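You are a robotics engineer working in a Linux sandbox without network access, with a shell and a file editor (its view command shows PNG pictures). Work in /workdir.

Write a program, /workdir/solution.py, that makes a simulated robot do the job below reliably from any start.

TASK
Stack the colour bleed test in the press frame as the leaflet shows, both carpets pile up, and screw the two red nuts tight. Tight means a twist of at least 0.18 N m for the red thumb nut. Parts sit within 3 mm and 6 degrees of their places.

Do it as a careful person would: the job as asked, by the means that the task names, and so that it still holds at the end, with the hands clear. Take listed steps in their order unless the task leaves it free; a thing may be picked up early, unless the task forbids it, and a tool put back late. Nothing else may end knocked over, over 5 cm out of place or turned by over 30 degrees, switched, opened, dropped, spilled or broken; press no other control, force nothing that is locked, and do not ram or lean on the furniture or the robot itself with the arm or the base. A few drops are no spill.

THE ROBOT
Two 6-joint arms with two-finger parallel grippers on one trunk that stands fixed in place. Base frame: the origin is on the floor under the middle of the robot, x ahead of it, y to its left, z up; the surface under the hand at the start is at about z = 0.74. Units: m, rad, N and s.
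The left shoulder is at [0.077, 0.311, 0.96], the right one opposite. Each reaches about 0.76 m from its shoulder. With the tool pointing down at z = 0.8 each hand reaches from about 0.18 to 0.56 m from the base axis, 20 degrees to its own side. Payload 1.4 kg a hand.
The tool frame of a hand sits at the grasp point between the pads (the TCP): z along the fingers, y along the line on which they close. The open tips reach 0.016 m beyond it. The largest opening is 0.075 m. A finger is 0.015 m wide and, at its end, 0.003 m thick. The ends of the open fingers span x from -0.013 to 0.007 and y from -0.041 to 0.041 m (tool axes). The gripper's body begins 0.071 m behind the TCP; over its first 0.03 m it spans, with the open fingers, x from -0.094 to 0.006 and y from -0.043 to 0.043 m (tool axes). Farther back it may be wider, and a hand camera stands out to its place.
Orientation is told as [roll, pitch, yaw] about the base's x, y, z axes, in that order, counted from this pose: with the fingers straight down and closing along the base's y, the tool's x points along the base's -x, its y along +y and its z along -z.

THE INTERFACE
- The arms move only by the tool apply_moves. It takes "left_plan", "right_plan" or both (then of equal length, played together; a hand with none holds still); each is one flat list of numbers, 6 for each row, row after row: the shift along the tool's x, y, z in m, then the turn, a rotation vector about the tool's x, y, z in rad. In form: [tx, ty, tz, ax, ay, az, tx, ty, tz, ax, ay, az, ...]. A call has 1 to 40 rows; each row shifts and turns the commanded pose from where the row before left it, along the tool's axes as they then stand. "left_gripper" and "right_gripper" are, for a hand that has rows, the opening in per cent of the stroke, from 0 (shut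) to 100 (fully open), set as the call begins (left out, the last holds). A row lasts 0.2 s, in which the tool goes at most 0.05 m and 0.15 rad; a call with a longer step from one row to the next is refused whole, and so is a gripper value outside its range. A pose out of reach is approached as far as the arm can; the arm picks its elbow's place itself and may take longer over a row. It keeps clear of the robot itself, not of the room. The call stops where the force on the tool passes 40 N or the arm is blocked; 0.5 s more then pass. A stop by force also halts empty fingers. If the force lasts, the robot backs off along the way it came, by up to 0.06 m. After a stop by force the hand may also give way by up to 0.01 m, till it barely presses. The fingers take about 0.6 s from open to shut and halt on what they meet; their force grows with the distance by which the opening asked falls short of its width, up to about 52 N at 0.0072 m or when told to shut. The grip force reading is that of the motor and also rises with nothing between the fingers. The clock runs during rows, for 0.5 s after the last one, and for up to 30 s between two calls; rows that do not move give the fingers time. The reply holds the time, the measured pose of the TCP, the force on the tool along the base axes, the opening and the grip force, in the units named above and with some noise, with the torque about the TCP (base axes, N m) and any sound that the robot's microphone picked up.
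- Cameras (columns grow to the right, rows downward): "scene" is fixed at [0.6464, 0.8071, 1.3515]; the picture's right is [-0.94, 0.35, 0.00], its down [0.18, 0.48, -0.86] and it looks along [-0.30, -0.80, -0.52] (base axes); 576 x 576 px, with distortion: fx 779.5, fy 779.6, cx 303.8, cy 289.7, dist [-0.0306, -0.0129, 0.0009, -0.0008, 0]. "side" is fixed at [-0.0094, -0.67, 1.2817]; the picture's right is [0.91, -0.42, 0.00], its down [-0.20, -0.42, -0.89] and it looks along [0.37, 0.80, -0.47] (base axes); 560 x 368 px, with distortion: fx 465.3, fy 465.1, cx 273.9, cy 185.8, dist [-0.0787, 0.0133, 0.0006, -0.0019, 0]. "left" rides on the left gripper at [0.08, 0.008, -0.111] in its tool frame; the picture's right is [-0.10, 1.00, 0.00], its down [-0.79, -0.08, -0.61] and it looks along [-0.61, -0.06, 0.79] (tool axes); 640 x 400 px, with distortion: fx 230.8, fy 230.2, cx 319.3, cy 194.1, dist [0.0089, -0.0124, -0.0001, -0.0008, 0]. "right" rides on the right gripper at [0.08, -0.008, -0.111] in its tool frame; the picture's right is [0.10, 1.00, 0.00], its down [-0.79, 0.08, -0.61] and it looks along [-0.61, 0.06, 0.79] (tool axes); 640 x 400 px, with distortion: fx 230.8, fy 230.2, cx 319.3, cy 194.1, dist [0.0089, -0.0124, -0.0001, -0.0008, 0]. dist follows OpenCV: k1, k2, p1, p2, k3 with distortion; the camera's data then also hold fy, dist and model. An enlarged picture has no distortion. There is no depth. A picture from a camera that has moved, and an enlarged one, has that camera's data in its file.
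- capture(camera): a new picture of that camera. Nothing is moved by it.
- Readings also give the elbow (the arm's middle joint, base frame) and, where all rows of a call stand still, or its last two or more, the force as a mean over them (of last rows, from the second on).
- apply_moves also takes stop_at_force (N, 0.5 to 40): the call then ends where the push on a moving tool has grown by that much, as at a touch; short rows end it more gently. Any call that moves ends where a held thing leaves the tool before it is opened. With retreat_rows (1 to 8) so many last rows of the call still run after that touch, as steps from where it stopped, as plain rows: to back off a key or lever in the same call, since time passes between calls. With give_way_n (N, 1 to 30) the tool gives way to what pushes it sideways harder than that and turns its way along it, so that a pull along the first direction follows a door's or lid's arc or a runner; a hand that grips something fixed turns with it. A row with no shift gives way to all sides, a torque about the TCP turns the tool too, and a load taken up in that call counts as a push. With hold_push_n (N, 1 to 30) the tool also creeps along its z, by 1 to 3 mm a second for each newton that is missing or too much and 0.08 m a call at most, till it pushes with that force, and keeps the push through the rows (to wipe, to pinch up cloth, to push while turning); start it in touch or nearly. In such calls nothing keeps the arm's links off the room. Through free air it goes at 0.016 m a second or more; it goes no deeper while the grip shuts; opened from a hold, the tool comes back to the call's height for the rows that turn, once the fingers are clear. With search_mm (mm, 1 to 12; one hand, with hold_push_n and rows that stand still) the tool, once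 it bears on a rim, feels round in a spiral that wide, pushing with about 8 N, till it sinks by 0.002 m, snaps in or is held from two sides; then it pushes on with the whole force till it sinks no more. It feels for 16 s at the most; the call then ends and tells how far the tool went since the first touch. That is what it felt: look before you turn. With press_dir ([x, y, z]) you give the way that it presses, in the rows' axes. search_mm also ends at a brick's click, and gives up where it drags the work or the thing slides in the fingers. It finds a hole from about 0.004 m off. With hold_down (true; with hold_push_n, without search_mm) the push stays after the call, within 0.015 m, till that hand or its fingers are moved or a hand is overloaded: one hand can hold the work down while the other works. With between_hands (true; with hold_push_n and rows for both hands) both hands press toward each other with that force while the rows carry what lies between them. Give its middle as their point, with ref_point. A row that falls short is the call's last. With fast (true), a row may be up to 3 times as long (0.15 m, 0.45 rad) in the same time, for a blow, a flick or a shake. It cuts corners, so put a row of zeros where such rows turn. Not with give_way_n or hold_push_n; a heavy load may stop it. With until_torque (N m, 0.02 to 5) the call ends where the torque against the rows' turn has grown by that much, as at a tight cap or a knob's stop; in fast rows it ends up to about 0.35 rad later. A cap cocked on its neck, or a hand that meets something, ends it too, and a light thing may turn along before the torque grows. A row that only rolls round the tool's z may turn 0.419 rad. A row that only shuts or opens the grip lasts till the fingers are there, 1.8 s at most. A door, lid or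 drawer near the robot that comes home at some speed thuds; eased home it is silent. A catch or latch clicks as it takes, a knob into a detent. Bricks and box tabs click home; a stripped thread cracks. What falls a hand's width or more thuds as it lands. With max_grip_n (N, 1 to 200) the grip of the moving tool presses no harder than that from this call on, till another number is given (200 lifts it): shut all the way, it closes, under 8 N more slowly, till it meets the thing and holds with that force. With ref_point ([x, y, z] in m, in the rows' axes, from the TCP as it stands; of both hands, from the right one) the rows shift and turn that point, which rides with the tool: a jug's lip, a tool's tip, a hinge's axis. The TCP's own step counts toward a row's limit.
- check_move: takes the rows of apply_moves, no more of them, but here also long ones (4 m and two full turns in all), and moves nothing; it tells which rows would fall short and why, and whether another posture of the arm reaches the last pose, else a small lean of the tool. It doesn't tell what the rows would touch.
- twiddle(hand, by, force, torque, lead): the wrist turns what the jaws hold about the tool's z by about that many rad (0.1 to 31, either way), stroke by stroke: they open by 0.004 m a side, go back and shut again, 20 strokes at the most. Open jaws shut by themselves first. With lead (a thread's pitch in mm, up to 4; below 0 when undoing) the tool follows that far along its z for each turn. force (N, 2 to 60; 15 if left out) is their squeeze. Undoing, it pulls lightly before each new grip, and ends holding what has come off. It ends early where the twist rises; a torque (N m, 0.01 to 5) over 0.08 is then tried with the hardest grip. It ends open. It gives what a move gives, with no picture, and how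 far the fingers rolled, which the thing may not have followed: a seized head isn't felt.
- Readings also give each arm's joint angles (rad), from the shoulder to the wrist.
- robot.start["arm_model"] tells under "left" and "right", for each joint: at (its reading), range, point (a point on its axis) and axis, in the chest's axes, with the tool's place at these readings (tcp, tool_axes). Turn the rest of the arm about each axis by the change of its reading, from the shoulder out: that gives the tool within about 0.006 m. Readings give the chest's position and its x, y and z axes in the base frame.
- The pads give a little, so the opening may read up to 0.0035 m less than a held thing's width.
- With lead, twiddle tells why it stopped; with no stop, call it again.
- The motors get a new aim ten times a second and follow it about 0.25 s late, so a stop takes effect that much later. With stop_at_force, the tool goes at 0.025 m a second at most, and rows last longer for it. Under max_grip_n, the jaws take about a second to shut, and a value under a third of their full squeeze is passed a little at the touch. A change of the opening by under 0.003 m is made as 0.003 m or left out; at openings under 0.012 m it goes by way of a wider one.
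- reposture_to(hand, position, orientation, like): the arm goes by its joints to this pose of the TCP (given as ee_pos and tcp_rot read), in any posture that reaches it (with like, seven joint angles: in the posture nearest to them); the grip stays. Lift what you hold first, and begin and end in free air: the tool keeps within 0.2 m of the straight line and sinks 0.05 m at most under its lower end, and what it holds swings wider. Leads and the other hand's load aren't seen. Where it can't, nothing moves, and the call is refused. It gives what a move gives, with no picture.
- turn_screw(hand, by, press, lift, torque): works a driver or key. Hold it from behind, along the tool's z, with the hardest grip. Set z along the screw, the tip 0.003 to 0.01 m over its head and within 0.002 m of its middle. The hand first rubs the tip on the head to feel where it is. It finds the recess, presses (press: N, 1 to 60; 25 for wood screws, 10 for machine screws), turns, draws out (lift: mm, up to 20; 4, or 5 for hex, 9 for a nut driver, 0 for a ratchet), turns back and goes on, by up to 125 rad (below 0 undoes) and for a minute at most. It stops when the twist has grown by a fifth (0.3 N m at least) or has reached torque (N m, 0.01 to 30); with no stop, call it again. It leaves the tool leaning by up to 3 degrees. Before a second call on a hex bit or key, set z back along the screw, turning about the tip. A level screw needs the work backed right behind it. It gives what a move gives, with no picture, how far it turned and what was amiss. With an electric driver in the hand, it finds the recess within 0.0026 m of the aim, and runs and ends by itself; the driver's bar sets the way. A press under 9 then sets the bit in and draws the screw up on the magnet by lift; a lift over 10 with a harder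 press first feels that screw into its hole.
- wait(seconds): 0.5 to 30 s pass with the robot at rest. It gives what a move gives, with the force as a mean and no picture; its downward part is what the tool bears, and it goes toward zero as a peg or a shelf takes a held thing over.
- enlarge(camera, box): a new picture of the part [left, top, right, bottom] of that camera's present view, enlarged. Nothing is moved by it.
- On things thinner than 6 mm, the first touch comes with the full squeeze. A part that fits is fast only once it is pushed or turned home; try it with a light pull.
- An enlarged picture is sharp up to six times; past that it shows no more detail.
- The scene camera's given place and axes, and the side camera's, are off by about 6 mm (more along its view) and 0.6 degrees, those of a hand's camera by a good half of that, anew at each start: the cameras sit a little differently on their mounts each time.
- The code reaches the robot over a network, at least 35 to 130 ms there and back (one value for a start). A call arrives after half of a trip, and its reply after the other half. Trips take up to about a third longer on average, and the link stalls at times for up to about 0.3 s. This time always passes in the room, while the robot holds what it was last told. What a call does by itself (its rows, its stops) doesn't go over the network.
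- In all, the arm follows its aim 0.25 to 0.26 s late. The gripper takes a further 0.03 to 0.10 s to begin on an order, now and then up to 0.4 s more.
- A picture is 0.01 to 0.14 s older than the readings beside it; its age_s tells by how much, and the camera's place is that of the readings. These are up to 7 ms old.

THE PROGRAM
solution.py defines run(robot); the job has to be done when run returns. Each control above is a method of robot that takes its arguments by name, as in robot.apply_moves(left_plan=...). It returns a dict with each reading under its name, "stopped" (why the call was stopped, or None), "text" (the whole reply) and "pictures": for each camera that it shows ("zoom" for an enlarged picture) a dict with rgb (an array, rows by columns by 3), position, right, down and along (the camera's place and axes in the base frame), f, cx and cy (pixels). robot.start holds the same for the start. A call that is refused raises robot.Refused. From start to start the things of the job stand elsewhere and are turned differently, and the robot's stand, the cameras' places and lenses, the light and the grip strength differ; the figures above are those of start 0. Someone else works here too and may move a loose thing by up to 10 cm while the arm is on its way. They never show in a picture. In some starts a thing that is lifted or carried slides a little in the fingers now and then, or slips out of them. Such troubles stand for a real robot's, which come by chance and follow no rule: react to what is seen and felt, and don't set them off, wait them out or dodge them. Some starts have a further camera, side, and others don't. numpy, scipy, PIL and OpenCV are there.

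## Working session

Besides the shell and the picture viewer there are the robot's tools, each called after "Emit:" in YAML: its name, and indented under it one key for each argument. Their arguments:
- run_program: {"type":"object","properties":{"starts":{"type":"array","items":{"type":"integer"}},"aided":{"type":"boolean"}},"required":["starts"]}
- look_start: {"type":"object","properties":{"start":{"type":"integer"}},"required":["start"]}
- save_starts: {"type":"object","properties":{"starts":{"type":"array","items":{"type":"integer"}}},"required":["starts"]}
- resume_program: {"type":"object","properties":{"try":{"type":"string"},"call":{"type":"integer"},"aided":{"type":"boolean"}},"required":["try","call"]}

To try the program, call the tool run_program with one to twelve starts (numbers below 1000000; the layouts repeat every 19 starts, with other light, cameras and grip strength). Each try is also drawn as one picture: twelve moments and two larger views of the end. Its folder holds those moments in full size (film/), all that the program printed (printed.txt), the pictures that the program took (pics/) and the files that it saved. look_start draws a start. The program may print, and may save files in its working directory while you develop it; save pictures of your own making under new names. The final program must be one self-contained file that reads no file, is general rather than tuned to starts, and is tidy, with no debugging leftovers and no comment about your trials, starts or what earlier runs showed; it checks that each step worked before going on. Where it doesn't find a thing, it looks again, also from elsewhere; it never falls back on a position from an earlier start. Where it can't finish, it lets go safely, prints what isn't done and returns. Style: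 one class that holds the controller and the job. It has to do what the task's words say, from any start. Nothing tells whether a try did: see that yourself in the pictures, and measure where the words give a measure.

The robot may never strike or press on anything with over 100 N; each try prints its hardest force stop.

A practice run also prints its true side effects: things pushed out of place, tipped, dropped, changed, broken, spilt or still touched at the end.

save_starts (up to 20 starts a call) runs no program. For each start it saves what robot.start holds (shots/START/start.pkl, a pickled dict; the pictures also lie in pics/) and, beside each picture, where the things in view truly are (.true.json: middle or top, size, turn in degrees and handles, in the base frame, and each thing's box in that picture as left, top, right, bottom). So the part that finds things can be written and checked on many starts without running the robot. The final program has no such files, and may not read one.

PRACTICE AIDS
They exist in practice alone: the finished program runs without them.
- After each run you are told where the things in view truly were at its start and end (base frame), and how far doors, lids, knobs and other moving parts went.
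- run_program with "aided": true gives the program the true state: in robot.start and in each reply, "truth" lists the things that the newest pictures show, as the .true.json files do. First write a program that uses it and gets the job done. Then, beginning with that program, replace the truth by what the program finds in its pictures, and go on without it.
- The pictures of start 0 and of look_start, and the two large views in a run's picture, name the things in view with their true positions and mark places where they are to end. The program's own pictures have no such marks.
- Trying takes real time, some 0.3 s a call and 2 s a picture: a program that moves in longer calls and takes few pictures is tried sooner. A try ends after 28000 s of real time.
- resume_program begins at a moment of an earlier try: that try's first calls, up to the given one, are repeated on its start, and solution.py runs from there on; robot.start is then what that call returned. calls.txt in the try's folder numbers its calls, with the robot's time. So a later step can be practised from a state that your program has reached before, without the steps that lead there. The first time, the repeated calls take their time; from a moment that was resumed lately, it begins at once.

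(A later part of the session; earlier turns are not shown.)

```bash
cd /workdir && ls && wc -l core.py job_*.py devbase.py && grep "^X" runs/028_start11/out.txt | head -100
```

```text
cal.py
cal1.pkl
cal2.py
cal3.py
cal4.py
cal5.py
core.py
devbase.py
dry.py
dv.py
e10.py
e11.py
e12.py
e13.py
e14.py
e15.py
e16.py
e4.py
e5.py
e6.py
e7.py
e8.py
e9.py
ev1.py
free23.pkl
full.py
job_a.py
job_b.py
job_c.py
job_d.py
kin.py
lag2.py
lag3.py
lagdata.py
lg.sh
lib.py
mk.sh
mkset.py
montage.py
old
pics
runs
set23.pkl
shots
solution.py
start0
t10.py
t11.py
t12.py
t13.py
t14.py
t15.py
t16.py
t17.py
t18.py
t19.py
t20.py
t21.py
t30.py
t31.py
t32.py
t8.py
t9.py
truth.py
view
vis0.py
vs.py
  538 core.py
  330 job_a.py
  134 job_b.py
  168 job_c.py
  187 job_d.py
   97 devbase.py
 1454 total
X wait c [0. 0. 0. 0. 0.] q [0. 0. 0. 0. 0.] ik [-0.5 -0.6  1.2 -1.4 -1.8] p [ 0.1 -0.1  0. ] [-0.021, -0.265, -1.544] [-4.3, 2.8, -2.6]
X wait c [0. 0. 0. 0. 0.] q [-6. -2.  0.  0. -2.] ik [-5.8 -1.   1.  -1.1 -1.7] p [1.5 1.9 0.2] [-0.021, -0.265, -1.538] [0.9, -1.1, -2.6]
X wait c [0. 0. 0. 0. 0.] q [-4.  0.  0.  0. -2.] ik [-3.8 -0.6 -0.  -0.2 -1.8] p [1.  1.1 0.3] [-0.021, -0.265, -1.541] [0.2, 0.0, -2.9]
X wait c [0. 0. 0. 0. 0.] q [-6.  0.  0.  0. -2.] ik [-4.9 -0.6  0.7 -1.2 -1.7] p [1.3 1.5 0.1] [-0.021, -0.265, -1.539] [-4.2, 1.5, -3.0]
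X wait c [0. 0. 0. 0. 0.] q [-4.  0.  0.  0. -2.] ik [-3.  -0.5  1.  -1.5 -1.7] p [0.8 0.8 0. ] [-0.021, -0.265, -1.541] [-5.0, 3.0, -3.0]
X wait c [0. 0. 0. 0. 0.] q [-4.  0.  0.  0. -2.] ik [-3.8 -0.6  0.3 -0.6 -1.8] p [1.  1.1 0.2] [-0.021, -0.265, -1.541] [1.3, -2.5, -2.2]
X wait c [0. 0. 0. 0. 0.] q [ 0.  0.  0.  0. -2.] ik [-0.4  0.8 -1.7  0.2 -1.9] p [ 0.3 -0.3  0.1] [-0.021, -0.265, -1.545] [2.4, -0.4, -1.8]
X wait c [0. 0. 0. 0. 0.] q [-6.  0.  0.  0. -2.] ik [-5.1 -1.5  2.  -2.7 -3.3] p [1.3 1.3 0.2] [-0.021, -0.267, -1.539] [0.2, -1.7, -1.6]
X wait c [0. 0. 0. 0. 0.] q [-2. -2.  2. -2. -2.] ik [-1.3 -3.4  4.5 -5.4 -1.8] p [0.4 0.  0.4] [-0.019, -0.267, -1.541] [3.1, -2.3, -1.2]
X wait c [0. 0. 0. 0. 0.] q [-4.  0.  0. -2. -2.] ik [-2.4 -0.3  0.6 -1.9 -1.3] p [0.7 0.5 0. ] [-0.021, -0.265, -1.539] [-4.3, 2.9, -2.7]
X wait c [0. 0. 0. 0. 0.] q [-4. -2.  2. -2.  0.] ik [-2.9 -1.3  1.2 -2.5 -0.5] p [1.1 0.8 0.3] [-0.019, -0.265, -1.541] [1.3, 0.2, -2.7]
X wait c [0. 0. 0. 0. 0.] q [-6.  0.  5. -5.  0.] ik [-5.3 -1.2  7.7 -7.5 -1.8] p [ 1.2  1.8 -1.4] [-0.021, -0.265, -1.539] [-6.8, 4.7, -3.4]
X zero c [0. 0. 0. 0. 0.] q [ 1.  0.  4. -4.  2.] ik [ 1.2  1.1  0.9 -3.2  1. ] p [ 0.2 -0.6 -0.7] [-0.019, -0.263, -1.546] [6.0, -3.5, -0.3]
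X zero c [0. 0. 0. 0. 0.] q [-4.  2.  0.  0.  0.] ik [-3.5  0.5  2.7 -3.5 -1. ] p [ 1.   1.1 -0.9] [-0.021, -0.264, -1.541] [-6.3, 4.8, -3.3]
X zero c [0. 0. 0. 0. 0.] q [-4.  2.  0. -4.  0.] ik [-3.   0.6  1.8 -5.5 -0.2] p [ 1.4  0.6 -0.7] [-0.019, -0.265, -1.539] [1.2, -1.2, -2.2]
X zero c [0. 0. 0. 0. 0.] q [ 1.  2.  0. -4.  0.] ik [ 1.7  0.4  1.1 -4.7 -1.3] p [ 0.1 -1.3 -0.4] [-0.019, -0.266, -1.546] [3.6, -2.5, -1.5]
X zero c [0. 0. 0. 0. 0.] q [ 0.  0.  2. -5.  2.] ik [ 0.7 -0.1  3.9 -6.8  1. ] p [ 0.4 -0.5 -0.9] [-0.018, -0.264, -1.544] [2.8, -2.7, -1.7]
X zero c [0. 0. 0. 0. 0.] q [ 1.  0.  0. -2.  4.] ik [ 2.   1.7 -1.4 -1.3  2. ] p [ 0.1 -0.8 -0.4] [-0.019, -0.262, -1.545] [4.7, -2.7, -1.0]
X zero c [0. 0. 0. 0. 0.] q [-4.  3. -3.  2.  0.] ik [-3.6  3.7 -3.7  2.1 -0.4] p [ 1.1  1.2 -0.7] [-0.023, -0.262, -1.539] [-7.9, 4.0, -3.7]
X zero c [0. 0. 0. 0. 0.] q [-4.  2.  0. -2.  0.] ik [-4.1  2.2 -0.5 -2.9 -1.6] p [ 1.5  0.9 -0.8] [-0.021, -0.265, -1.539] [-3.4, 0.9, -2.7]
X zero c [0. 0. 0. 0. 0.] q [ 1.  2. -2.  0.  0.] ik [ 1.7  1.7 -1.  -0.6 -0. ] p [-0.2 -0.8 -0.5] [-0.021, -0.263, -1.545] [-0.2, -1.9, -2.3]
X zero c [0. 0. 0. 0. 0.] q [-4.  3. -2.  0.  0.] ik [-3.2  2.9 -2.2 -0.4 -0.2] p [ 1.3  0.9 -0.7] [-0.021, -0.263, -1.541] [-3.5, 2.4, -2.6]
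X zero c [0. 0. 0. 0. 0.] q [ 1.  2. -2.  0.  0.] ik [ 1.4 -0.7  0.4 -2.3 -0.6] p [ 0.  -0.9  0.2] [-0.019, -0.265, -1.546] [4.9, -4.5, -1.8]
X zero c [0. 0. 0. 0. 0.] q [-4.  3. -3.  2.  0.] ik [-2.6  3.1 -3.   1.  -2.1] p [ 0.8  0.5 -0.6] [-0.023, -0.264, -1.541] [0.1, -0.1, -2.4]
X z c [-0.   0.3  3.7 -3.9 -0. ] q [0. 3. 0. 0. 0.] ik [-0.9  2.   1.7 -3.7 -1.2] p [ 0.5  0.  -1.3] [-0.021, -0.264, -1.545] [-3.6, 3.1, -3.1]
X z c [-0.   0.6  7.3 -7.9 -0. ] q [ 1.  3.  5. -5.  0.] ik [ 2.2  2.3  5.5 -6.  -1.4] p [-0.8 -0.9 -2.4] [-0.023, -0.263, -1.546] [-2.6, 3.0, -2.0]
X z c [ -0.1   0.9  10.9 -11.8  -0. ] q [ -2.   3.   9. -11.   0.] ik [ -2.4   1.5  11.7 -13.8  -0.8] p [ 0.7  0.7 -3.6] [-0.021, -0.264, -1.541] [-5.4, 3.6, -3.1]
X z c [ -0.1   1.2  14.5 -15.7  -0. ] q [ -2.   2.   9. -11.   2.] ik [-1.7  2.5  8.3 -9.8  0.5] p [ 0.6  0.7 -3.2] [-0.021, -0.262, -1.543] [2.5, -1.2, -3.2]
X z c [ -0.1   1.6  18.1 -19.6  -0. ] q [ -2.   2.  12. -14.   0.] ik [ -2.2   0.8  14.6 -17.1   0.1] p [ 0.9  0.7 -4. ] [-0.019, -0.264, -1.543] [1.8, -1.3, -0.8]
X z c [ -0.1   1.9  21.6 -23.5  -0. ] q [ -2.   2.  16. -18.   2.] ik [ -1.2  -0.3  19.3 -21.    0.3] p [ 0.4  0.5 -4.7] [-0.019, -0.264, -1.543] [5.2, -3.3, -1.0]
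X z c [ -0.1   2.3  25.1 -27.4  -0. ] q [  1.   2.  21. -25.   2.] ik [  1.3  -0.3  25.1 -29.4  -0.1] p [ 0.1 -0.8 -6.1] [-0.017, -0.266, -1.546] [6.0, -4.0, -0.7]
X z c [ -0.2   2.7  28.5 -31.2  -0. ] q [ -2.   3.  23. -25.   2.] ik [ -0.8   2.6  26.9 -28.7   0.7] p [ 0.   0.6 -7.9] [-0.021, -0.262, -1.543] [-5.3, 2.6, -4.1]
X z c [ -0.2   3.1  32.  -35.1  -0. ] q [  1.   3.  25. -30.   2.] ik [  1.3   1.1  27.7 -32.9   0.6] p [ 0.2 -0.7 -7.4] [-0.017, -0.265, -1.546] [4.8, -2.6, -0.8]
X z c [ -0.2   3.6  35.4 -38.9  -0. ] q [ -2.   5.  33. -37.   0.] ik [ -2.5   3.8  35.2 -39.1  -1.1] p [  0.5   0.9 -10.5] [-0.021, -0.264, -1.543] [-6.7, 4.5, -3.7]
X z c [ -0.2   4.1  38.7 -42.7  -0. ] q [  0.   3.  35. -40.   2.] ik [ -0.6   1.   37.5 -43.   -0.3] p [ 0.5  0.  -9.8] [-0.017, -0.266, -1.545] [1.9, -1.4, -1.9]
X z c [ -0.2   4.5  42.1 -46.6  -0. ] q [ -2.   3.  42. -47.   0.] ik [ -1.1   2.3  43.9 -48.9  -0.5] p [  0.2   0.4 -12. ] [-0.019, -0.265, -1.543] [0.8, -0.9, -0.7]
X z c [ -0.2   5.   45.4 -50.4  -0. ] q [ -2.   5.  42. -47.   0.] ik [ -1.2   3.2  44.4 -49.8  -0.8] p [  0.3   0.4 -12.5] [-0.019, -0.265, -1.545] [-2.0, 0.7, -1.4]
X z c [ -0.3   5.5  48.7 -54.1  -0. ] q [  1.   5.  51. -54.   2.] ik [  2.    4.2  51.  -56.4   1. ] p [ -0.7  -0.4 -14.6] [-0.019, -0.263, -1.547] [-5.5, 4.6, -2.8]
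X z c [ -0.3   6.1  51.9 -57.9  -0. ] q [ -2.   3.  51. -56.   0.] ik [ -2.3   2.7  53.3 -58.3  -0.7] p [  0.3   1.  -14.5] [-0.019, -0.265, -1.543] [-3.2, 2.7, -2.4]
X z c [ -0.3   6.6  55.2 -61.7  -0.1] q [  1.   3.  54. -63.   2.] ik [  2.    3.4  55.4 -64.9  -0.3] p [ -0.1  -1.1 -15.3] [-0.016, -0.267, -1.547] [0.9, 0.4, -0.6]
X z c [ -0.3   6.1  51.9 -57.9  -0. ] q [ -2.   3.  56. -63.   0.] ik [ -2.3   4.9  53.5 -61.6  -0.1] p [  0.8   0.8 -15.5] [-0.018, -0.265, -1.543] [-0.9, -0.6, -3.5]
X z c [ -0.3   5.5  48.7 -54.1  -0. ] q [  1.   3.  53. -60.   0.] ik [  1.4   3.2  53.3 -60.2   0.4] p [ -0.4  -0.5 -14.7] [-0.018, -0.265, -1.544] [4.1, -2.5, -2.0]
X z c [ -0.2   5.   45.4 -50.4  -0. ] q [  0.   3.  49. -56.   2.] ik [  0.    2.3  52.1 -58.    0.3] p [ -0.1   0.1 -14. ] [-0.018, -0.265, -1.543] [0.6, 0.6, -3.1]
X z c [ -0.2   4.5  42.1 -46.6  -0. ] q [  1.   5.  46. -49.   2.] ik [  2.    4.7  45.3 -49.8  -0.1] p [ -0.9  -0.5 -13.4] [-0.021, -0.263, -1.546] [-5.7, 4.6, -3.4]
X z c [ -0.2   4.1  38.7 -42.7  -0. ] q [  0.   5.  42. -47.   0.] ik [ -0.1   2.7  45.6 -50.6   0.4] p [ -0.1   0.2 -12.6] [-0.019, -0.264, -1.543] [-1.9, 0.9, -2.3]
X z c [ -0.2   3.6  35.4 -38.9  -0. ] q [ -2.   3.  35. -40.   0.] ik [ -1.5   3.   38.3 -43.2   0.2] p [  0.5   0.6 -10.9] [-0.019, -0.264, -1.543] [-0.4, 0.1, -1.1]
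X z c [ -0.2   3.1  32.  -35.1  -0. ] q [ -2.   3.  35. -40.   0.] ik [ -0.5   2.8  38.2 -43.2   0.4] p [  0.2   0.2 -10.8] [-0.019, -0.264, -1.543] [0.6, -0.7, -1.6]
X z c [ -0.2   2.7  28.5 -31.2  -0. ] q [  0.   5.  26. -30.   0.] ik [ -0.2   3.9  28.3 -31.5   0.8] p [ 0.   0.3 -8.8] [-0.021, -0.262, -1.543] [-1.7, 1.1, -2.9]
X z c [ -0.1   2.3  25.1 -27.4  -0. ] q [  1.   5.  25. -26.   0.] ik [  1.8   4.8  25.6 -28.   -0.5] p [-0.8 -0.5 -8.5] [-0.023, -0.262, -1.545] [-5.9, 3.3, -3.1]
X z c [ -0.1   1.9  21.6 -23.5  -0. ] q [  0.   5.  25. -28.   2.] ik [ -0.1   3.6  24.5 -29.9   0.1] p [ 0.5 -0.2 -7.7] [-0.019, -0.264, -1.545] [-0.6, 0.7, -2.2]
X z c [ -0.1   1.6  18.1 -19.6  -0. ] q [  0.   5.  14. -19.   2.] ik [ -0.6   3.7  17.1 -21.3  -0.9] p [ 0.4 -0.1 -5.9] [-0.021, -0.264, -1.543] [-0.6, 0.4, -2.5]
X z c [ -0.1   1.2  14.5 -15.7  -0. ] q [  0.   5.  12. -16.   2.] ik [ -0.9   4.1  13.2 -17.8  -0.9] p [ 0.6 -0.1 -5.1] [-0.021, -0.264, -1.543] [-1.5, 0.3, -2.6]
X z c [ -0.1   0.9  10.9 -11.8  -0. ] q [ 0.  5.  7. -9.  2.] ik [-0.7  5.4  4.5 -8.  -0.3] p [ 0.4  0.  -3.5] [-0.023, -0.262, -1.541] [-0.5, 0.1, -2.2]
X z c [-0.   0.6  7.3 -7.9 -0. ] q [ 0.  5.  7. -9.  2.] ik [-0.7  5.4  4.1 -7.6 -0.3] p [ 0.4  0.  -3.4] [-0.023, -0.262, -1.541] [-0.7, 0.9, -2.4]
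X z c [-0.   0.3  3.7 -3.9 -0. ] q [-2.  5.  2. -4.  2.] ik [-0.9  6.5 -1.7 -2.8 -0.3] p [ 0.7 -0.1 -2.4] [-0.023, -0.262, -1.541] [-0.7, 1.4, -2.9]
X z c [0. 0. 0. 0. 0.] q [ 0.  5. -2. -2.  4.] ik [ 1.   2.9  1.8 -5.9  2.2] p [ 0.5 -0.5 -1.7] [-0.019, -0.262, -1.543] [-0.6, -0.1, -2.3]
X J3 c [-0.1 -0.   2.9  0.1 -0. ] q [ 0.  3.  2. -2.  2.] ik [-0.3  3.8  1.3 -2.8 -0.5] p [ 0.1  0.  -2. ] [-0.023, -0.262, -1.543] [1.7, -2.0, -0.9]
X J3 c [-0.2 -0.   5.8  0.2 -0. ] q [0. 3. 4. 2. 2.] ik [ 0.6  3.3  4.8  0.6 -0.3] p [-1.5  0.7 -2.7] [-0.028, -0.258, -1.543] [-5.6, 3.8, -3.7]
X J3 c [-0.3 -0.1  8.8  0.3 -0.1] q [0. 2. 5. 0. 2.] ik [-0.7  1.6  5.7 -1.1  0.2] p [-0.9  1.1 -2.2] [-0.026, -0.259, -1.541] [1.5, -1.9, -1.8]
X J3 c [-0.4 -0.1 11.7  0.5 -0.1] q [ 1.  2. 18. -5.  2.] ik [ 1.8  1.  18.2 -8.1  1.6] p [-2.7  1.3 -5.1] [-0.029, -0.255, -1.543] [3.9, -1.7, -1.0]
X J3 c [-0.5 -0.1 14.6  0.6 -0.1] q [ 0.  2. 14.  0.  2.] ik [-0.6  1.3 16.  -2.1  0.9] p [-2.9  2.6 -4.7] [-0.033, -0.253, -1.539] [-2.4, -0.2, -2.1]
X J3 c [-0.6 -0.1 17.5  0.7 -0.1] q [ 0.  2. 23. -5.  2.] ik [-0.2  1.3 21.6 -5.1  1.4] p [-3.6  3.  -6.1] [-0.035, -0.251, -1.538] [1.5, -0.2, -1.5]
X J3 c [-0.7 -0.2 20.5  0.8 -0.1] q [-4.  3. 23. -5.  2.] ik [-3.   1.4 25.4 -7.4  1.5] p [-3.2  4.3 -7.1] [-0.036, -0.25, -1.536] [-0.8, 0.0, -1.9]
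X J3 c [-0.6 -0.1 17.5  0.7 -0.1] q [-4.  3. 23. -4.  0.] ik [-4.   3.2 21.4 -4.  -0.7] p [-3.   4.3 -6.9] [-0.038, -0.251, -1.536] [-6.3, 3.1, -3.3]
X J3 c [-0.5 -0.1 14.6  0.6 -0.1] q [-2.  2. 19. -2. -2.] ik [-1.7  0.9 20.7 -4.9 -2.9] p [-3.5  2.8 -5.7] [-0.037, -0.255, -1.536] [-1.7, -0.1, -2.8]
X J3 c [-0.4 -0.1 11.7  0.5 -0.1] q [-2.  0. 21. -9. -2.] ik [ -1.3   1.   19.9 -10.3  -1.9] p [-2.2  1.9 -5.5] [-0.031, -0.258, -1.539] [5.2, -2.8, -1.6]
X J3 c [-0.3 -0.   8.7  0.3 -0.1] q [-2.  2. 16. -5. -2.] ik [-1.6  0.6 17.  -7.1 -1.8] p [-2.1  2.  -4.6] [-0.031, -0.258, -1.538] [-2.5, 0.6, -3.3]
X J3 c [-0.2  0.   5.8  0.2 -0. ] q [ 0.  2.  9. -4.  0.] ik [-0.4  1.   9.7 -5.1 -0.5] p [-1.1  0.9 -2.9] [-0.026, -0.26, -1.541] [-1.5, 1.2, -3.2]
X J3 c [-0.1  0.   2.9  0.1 -0. ] q [ 0.  3.  0.  0. -2.] ik [-0.1  2.6 -0.6 -0.9 -1. ] p [ 0.  -0.2 -1. ] [-0.023, -0.263, -1.541] [0.6, -0.8, -1.9]
X J3 c [-0.   0.1 -0.1 -0.  -0. ] q [ 0.  3. -2.  0. -2.] ik [-0.4  2.8 -0.5 -1.1 -1. ] p [ 0.1 -0.1 -1.1] [-0.023, -0.263, -1.541] [-0.6, -0.1, -2.4]
X J3 c [ 0.1  0.1 -3.  -0.1  0. ] q [ 0.  3.  0. -7.  0.] ik [-1.   3.1  0.8 -8.3 -1.7] p [ 1.3 -0.8 -1.5] [-0.019, -0.267, -1.541] [1.5, -1.4, -0.9]
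X J3 c [ 0.2  0.1 -5.9 -0.2  0. ] q [-4.  3. -2. -5.  0.] ik [-2.7  2.5  0.6 -7.6 -1.7] p [ 1.7 -0.1 -1.2] [-0.019, -0.267, -1.539] [0.7, 0.0, -4.2]
X J3 c [ 0.3  0.2 -8.9 -0.4  0.1] q [-2.  3. -7. -5.  0.] ik [-2.1  2.3 -4.  -9.  -1.9] p [ 2.8 -1.3  0.1] [-0.014, -0.271, -1.541] [0.3, 0.4, -2.9]
X J3 c [  0.4   0.2 -11.8  -0.5   0.1] q [ 0.  5. -8. -2.  2.] ik [ 0.8  4.5 -8.7 -2.5  0.1] p [ 1.8 -1.8  0.3] [-0.016, -0.267, -1.543] [-1.1, 0.8, -2.5]
X J3 c [  0.5   0.2 -14.7  -0.6   0.1] q [ 0.  2. -5. -9.  0.] ik [-0.3  1.9 -5.2 -9.  -0.7] p [ 2.7 -2.   0.6] [-0.012, -0.271, -1.543] [3.9, -2.4, -0.7]
X J3 c [  0.6   0.3 -17.7  -0.7   0.1] q [ -2.   2. -15.  -2.   2.] ik [ -1.2   2.5 -15.6  -1.5  -0.1] p [ 3.8 -2.1  3. ] [-0.009, -0.272, -1.545] [5.2, -4.4, -2.0]
X J3 c [  0.7   0.3 -20.6  -0.8   0.1] q [  0.   3. -15.  -2.   2.] ik [  0.2   3.9 -16.1  -2.1   0.9] p [ 3.6 -2.6  2.5] [-0.009, -0.271, -1.545] [-0.1, 1.1, -3.0]
X J3 c [  0.6   0.3 -17.7  -0.7   0.1] q [  1.   0. -10.  -5.   0.] ik [ 2.9 -1.5 -7.5 -8.4 -0.6] p [ 2.5 -3.6  2.7] [-0.007, -0.274, -1.55] [7.2, -4.3, -1.9]
X J3 c [  0.5   0.3 -14.8  -0.6   0.1] q [  1.   2. -12.  -2.   2.] ik [  0.6   1.7 -11.2  -3.3  -0.3] p [ 2.7 -2.4  2.2] [-0.011, -0.271, -1.545] [0.3, -1.0, -1.6]
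X J3 c [  0.4   0.3 -11.8  -0.5   0.1] q [ 1.  2. -8. -4.  2.] ik [ 1.2  0.5 -5.7 -5.5  0.6] p [ 2.  -2.   1.3] [-0.012, -0.269, -1.546] [0.8, 0.1, -2.3]
X J3 c [ 0.3  0.2 -8.9 -0.4  0.1] q [ 0.  2. -8. -2.  0.] ik [-0.3  0.5 -5.7 -4.2 -0.4] p [ 2.  -1.4  1.3] [-0.014, -0.269, -1.543] [-2.1, 0.8, -2.1]
X J3 c [ 0.2  0.2 -6.  -0.2  0. ] q [-4.  3. -7. -2.  0.] ik [-3.3  0.3 -2.6 -6.1 -1.2] p [ 2.5 -0.2  0.6] [-0.015, -0.269, -1.541] [-4.9, 2.9, -2.4]
X J3 c [ 0.1  0.2 -3.1 -0.1  0. ] q [ 0.  2. -5. -2.  0.] ik [ 0.8  0.2 -2.5 -4.8  0.4] p [ 1.3 -1.3  0.6] [-0.015, -0.267, -1.545] [1.4, -0.3, -1.4]
X J3 c [-0.   0.2 -0.2 -0.  -0. ] q [ 0.  2.  2. -2.  0.] ik [-0.2  1.2  3.5 -5.3 -0.8] p [ 0.2 -0.2 -1.4] [-0.021, -0.264, -1.543] [-1.3, 0.7, -3.2]
X J2 c [ 0.   3.   0.3 -0.3  0. ] q [-2.  0.  2. -4.  0.] ik [-1.5  1.1  1.8 -3.8 -1.8] p [ 0.6  0.1 -0.9] [-0.021, -0.265, -1.543] [5.6, -4.3, -1.2]
X J2 c [ 0.1  5.9  0.7 -0.6  0. ] q [ 0.  2.  7. -7.  0.] ik [ 0.8  1.5  7.  -7.7 -1.9] p [-0.5 -0.5 -2.4] [-0.023, -0.264, -1.543] [1.2, -1.2, -1.9]
X J2 c [ 0.1  8.7  1.2 -1.   0. ] q [  0.   2.  16. -14.   0.] ik [ -0.7   1.3  16.1 -14.6  -0.9] p [-0.6  0.6 -4.6] [-0.024, -0.262, -1.541] [1.2, -1.4, -1.4]
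X J2 c [ 0.2 11.6  1.6 -1.3  0. ] q [ -2.   2.  16. -14.   0.] ik [ -2.4   1.1  18.3 -16.5  -1. ] p [-0.2  1.3 -5.1] [-0.024, -0.262, -1.54] [1.2, -0.6, -0.6]
X J2 c [ 0.2 14.4  2.1 -1.6  0. ] q [ 0.  7.  9. -9.  0.] ik [  0.9   7.2  10.5 -11.1   1.2] p [-0.7  0.2 -5.8] [-0.026, -0.258, -1.541] [0.5, -0.8, -2.1]
X J2 c [ 0.3 17.3  2.5 -1.9  0. ] q [ -2.   7.  12. -12.   0.] ik [ -2.1   6.2  14.2 -14.9  -0.5] p [ 0.   1.1 -6.3] [-0.026, -0.26, -1.539] [4.0, -2.3, -0.9]
X J2 c [ 0.3 20.2  3.  -2.2  0. ] q [-2. 17.  4. -4.  0.] ik [-0.6 16.7  4.2 -4.4 -0.1] p [-1.   1.  -8.4] [-0.035, -0.253, -1.537] [1.2, -0.3, -1.4]
X J2 c [ 0.3 17.3  2.5 -1.9  0. ] q [ 0. 17.  4. -4.  0.] ik [-0.3 16.6  3.5 -3.3 -0.3] p [-1.1  0.9 -8.2] [-0.035, -0.253, -1.539] [0.5, 0.7, -0.9]
X J2 c [ 0.2 14.5  2.  -1.6  0. ] q [-2. 17. -2.  0.  0.] ik [-0.9 15.2  2.8 -3.9 -0.7] p [-0.6  0.8 -7.4] [-0.033, -0.255, -1.539] [-3.1, 1.5, -3.0]
X J2 c [ 0.2 11.6  1.5 -1.2  0. ] q [-4. 17. -3.  0.  2.] ik [-3.3 16.7 -3.7 -1.   0.9] p [ 1.   1.4 -6.4] [-0.03, -0.255, -1.538] [-2.6, 2.5, -1.6]
X J2 c [ 0.1  8.8  1.1 -0.9  0. ] q [-4. 16. -8.  5.  0.] ik [-3.1 16.1 -9.5  4.9  0.1] p [ 1.   1.1 -4.7] [-0.03, -0.256, -1.539] [4.6, -4.2, -1.2]
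X J2 c [ 0.1  6.   0.6 -0.6  0. ] q [  0.  10.   7. -11.   0.] ik [  0.7   8.9   9.5 -11.8   1.2] p [-0.4  0.1 -6.3] [-0.026, -0.258, -1.541] [1.0, -1.3, -3.8]
X J2 c [ 0.   3.1  0.1 -0.3  0. ] q [ 0. 10.  7. -9.  0.] ik [ -0.3   8.6  11.2 -12.   -1. ] p [-0.6  0.4 -6.6] [-0.028, -0.259, -1.541] [-0.1, 0.4, -2.8]
X J2 c [-0.   0.3 -0.4  0.1 -0. ] q [ 0. 10.  0. -4.  0.] ik [-0.1 10.6  0.9 -4.8  1.1] p [ 0.2  0.1 -4.9] [-0.026, -0.258, -1.541] [0.5, -1.0, -2.3]
X J2 c [-0.1 -2.5 -0.9  0.4 -0. ] q [-4.  9.  0. -4.  0.] ik [-2.4  8.2  1.5 -5.   0.1] p [ 0.8  0.8 -4. ] [-0.025, -0.26, -1.539] [-2.6, 1.4, -2.5]
X J2 c [-0.1 -5.3 -1.3  0.7 -0. ] q [ 0.  7. -5.  0.  0.] ik [-0.6  4.9 -2.1 -3.3 -0.9] p [ 0.9 -0.5 -1.6] [-0.021, -0.264, -1.543] [1.6, -1.2, -1.9]
```

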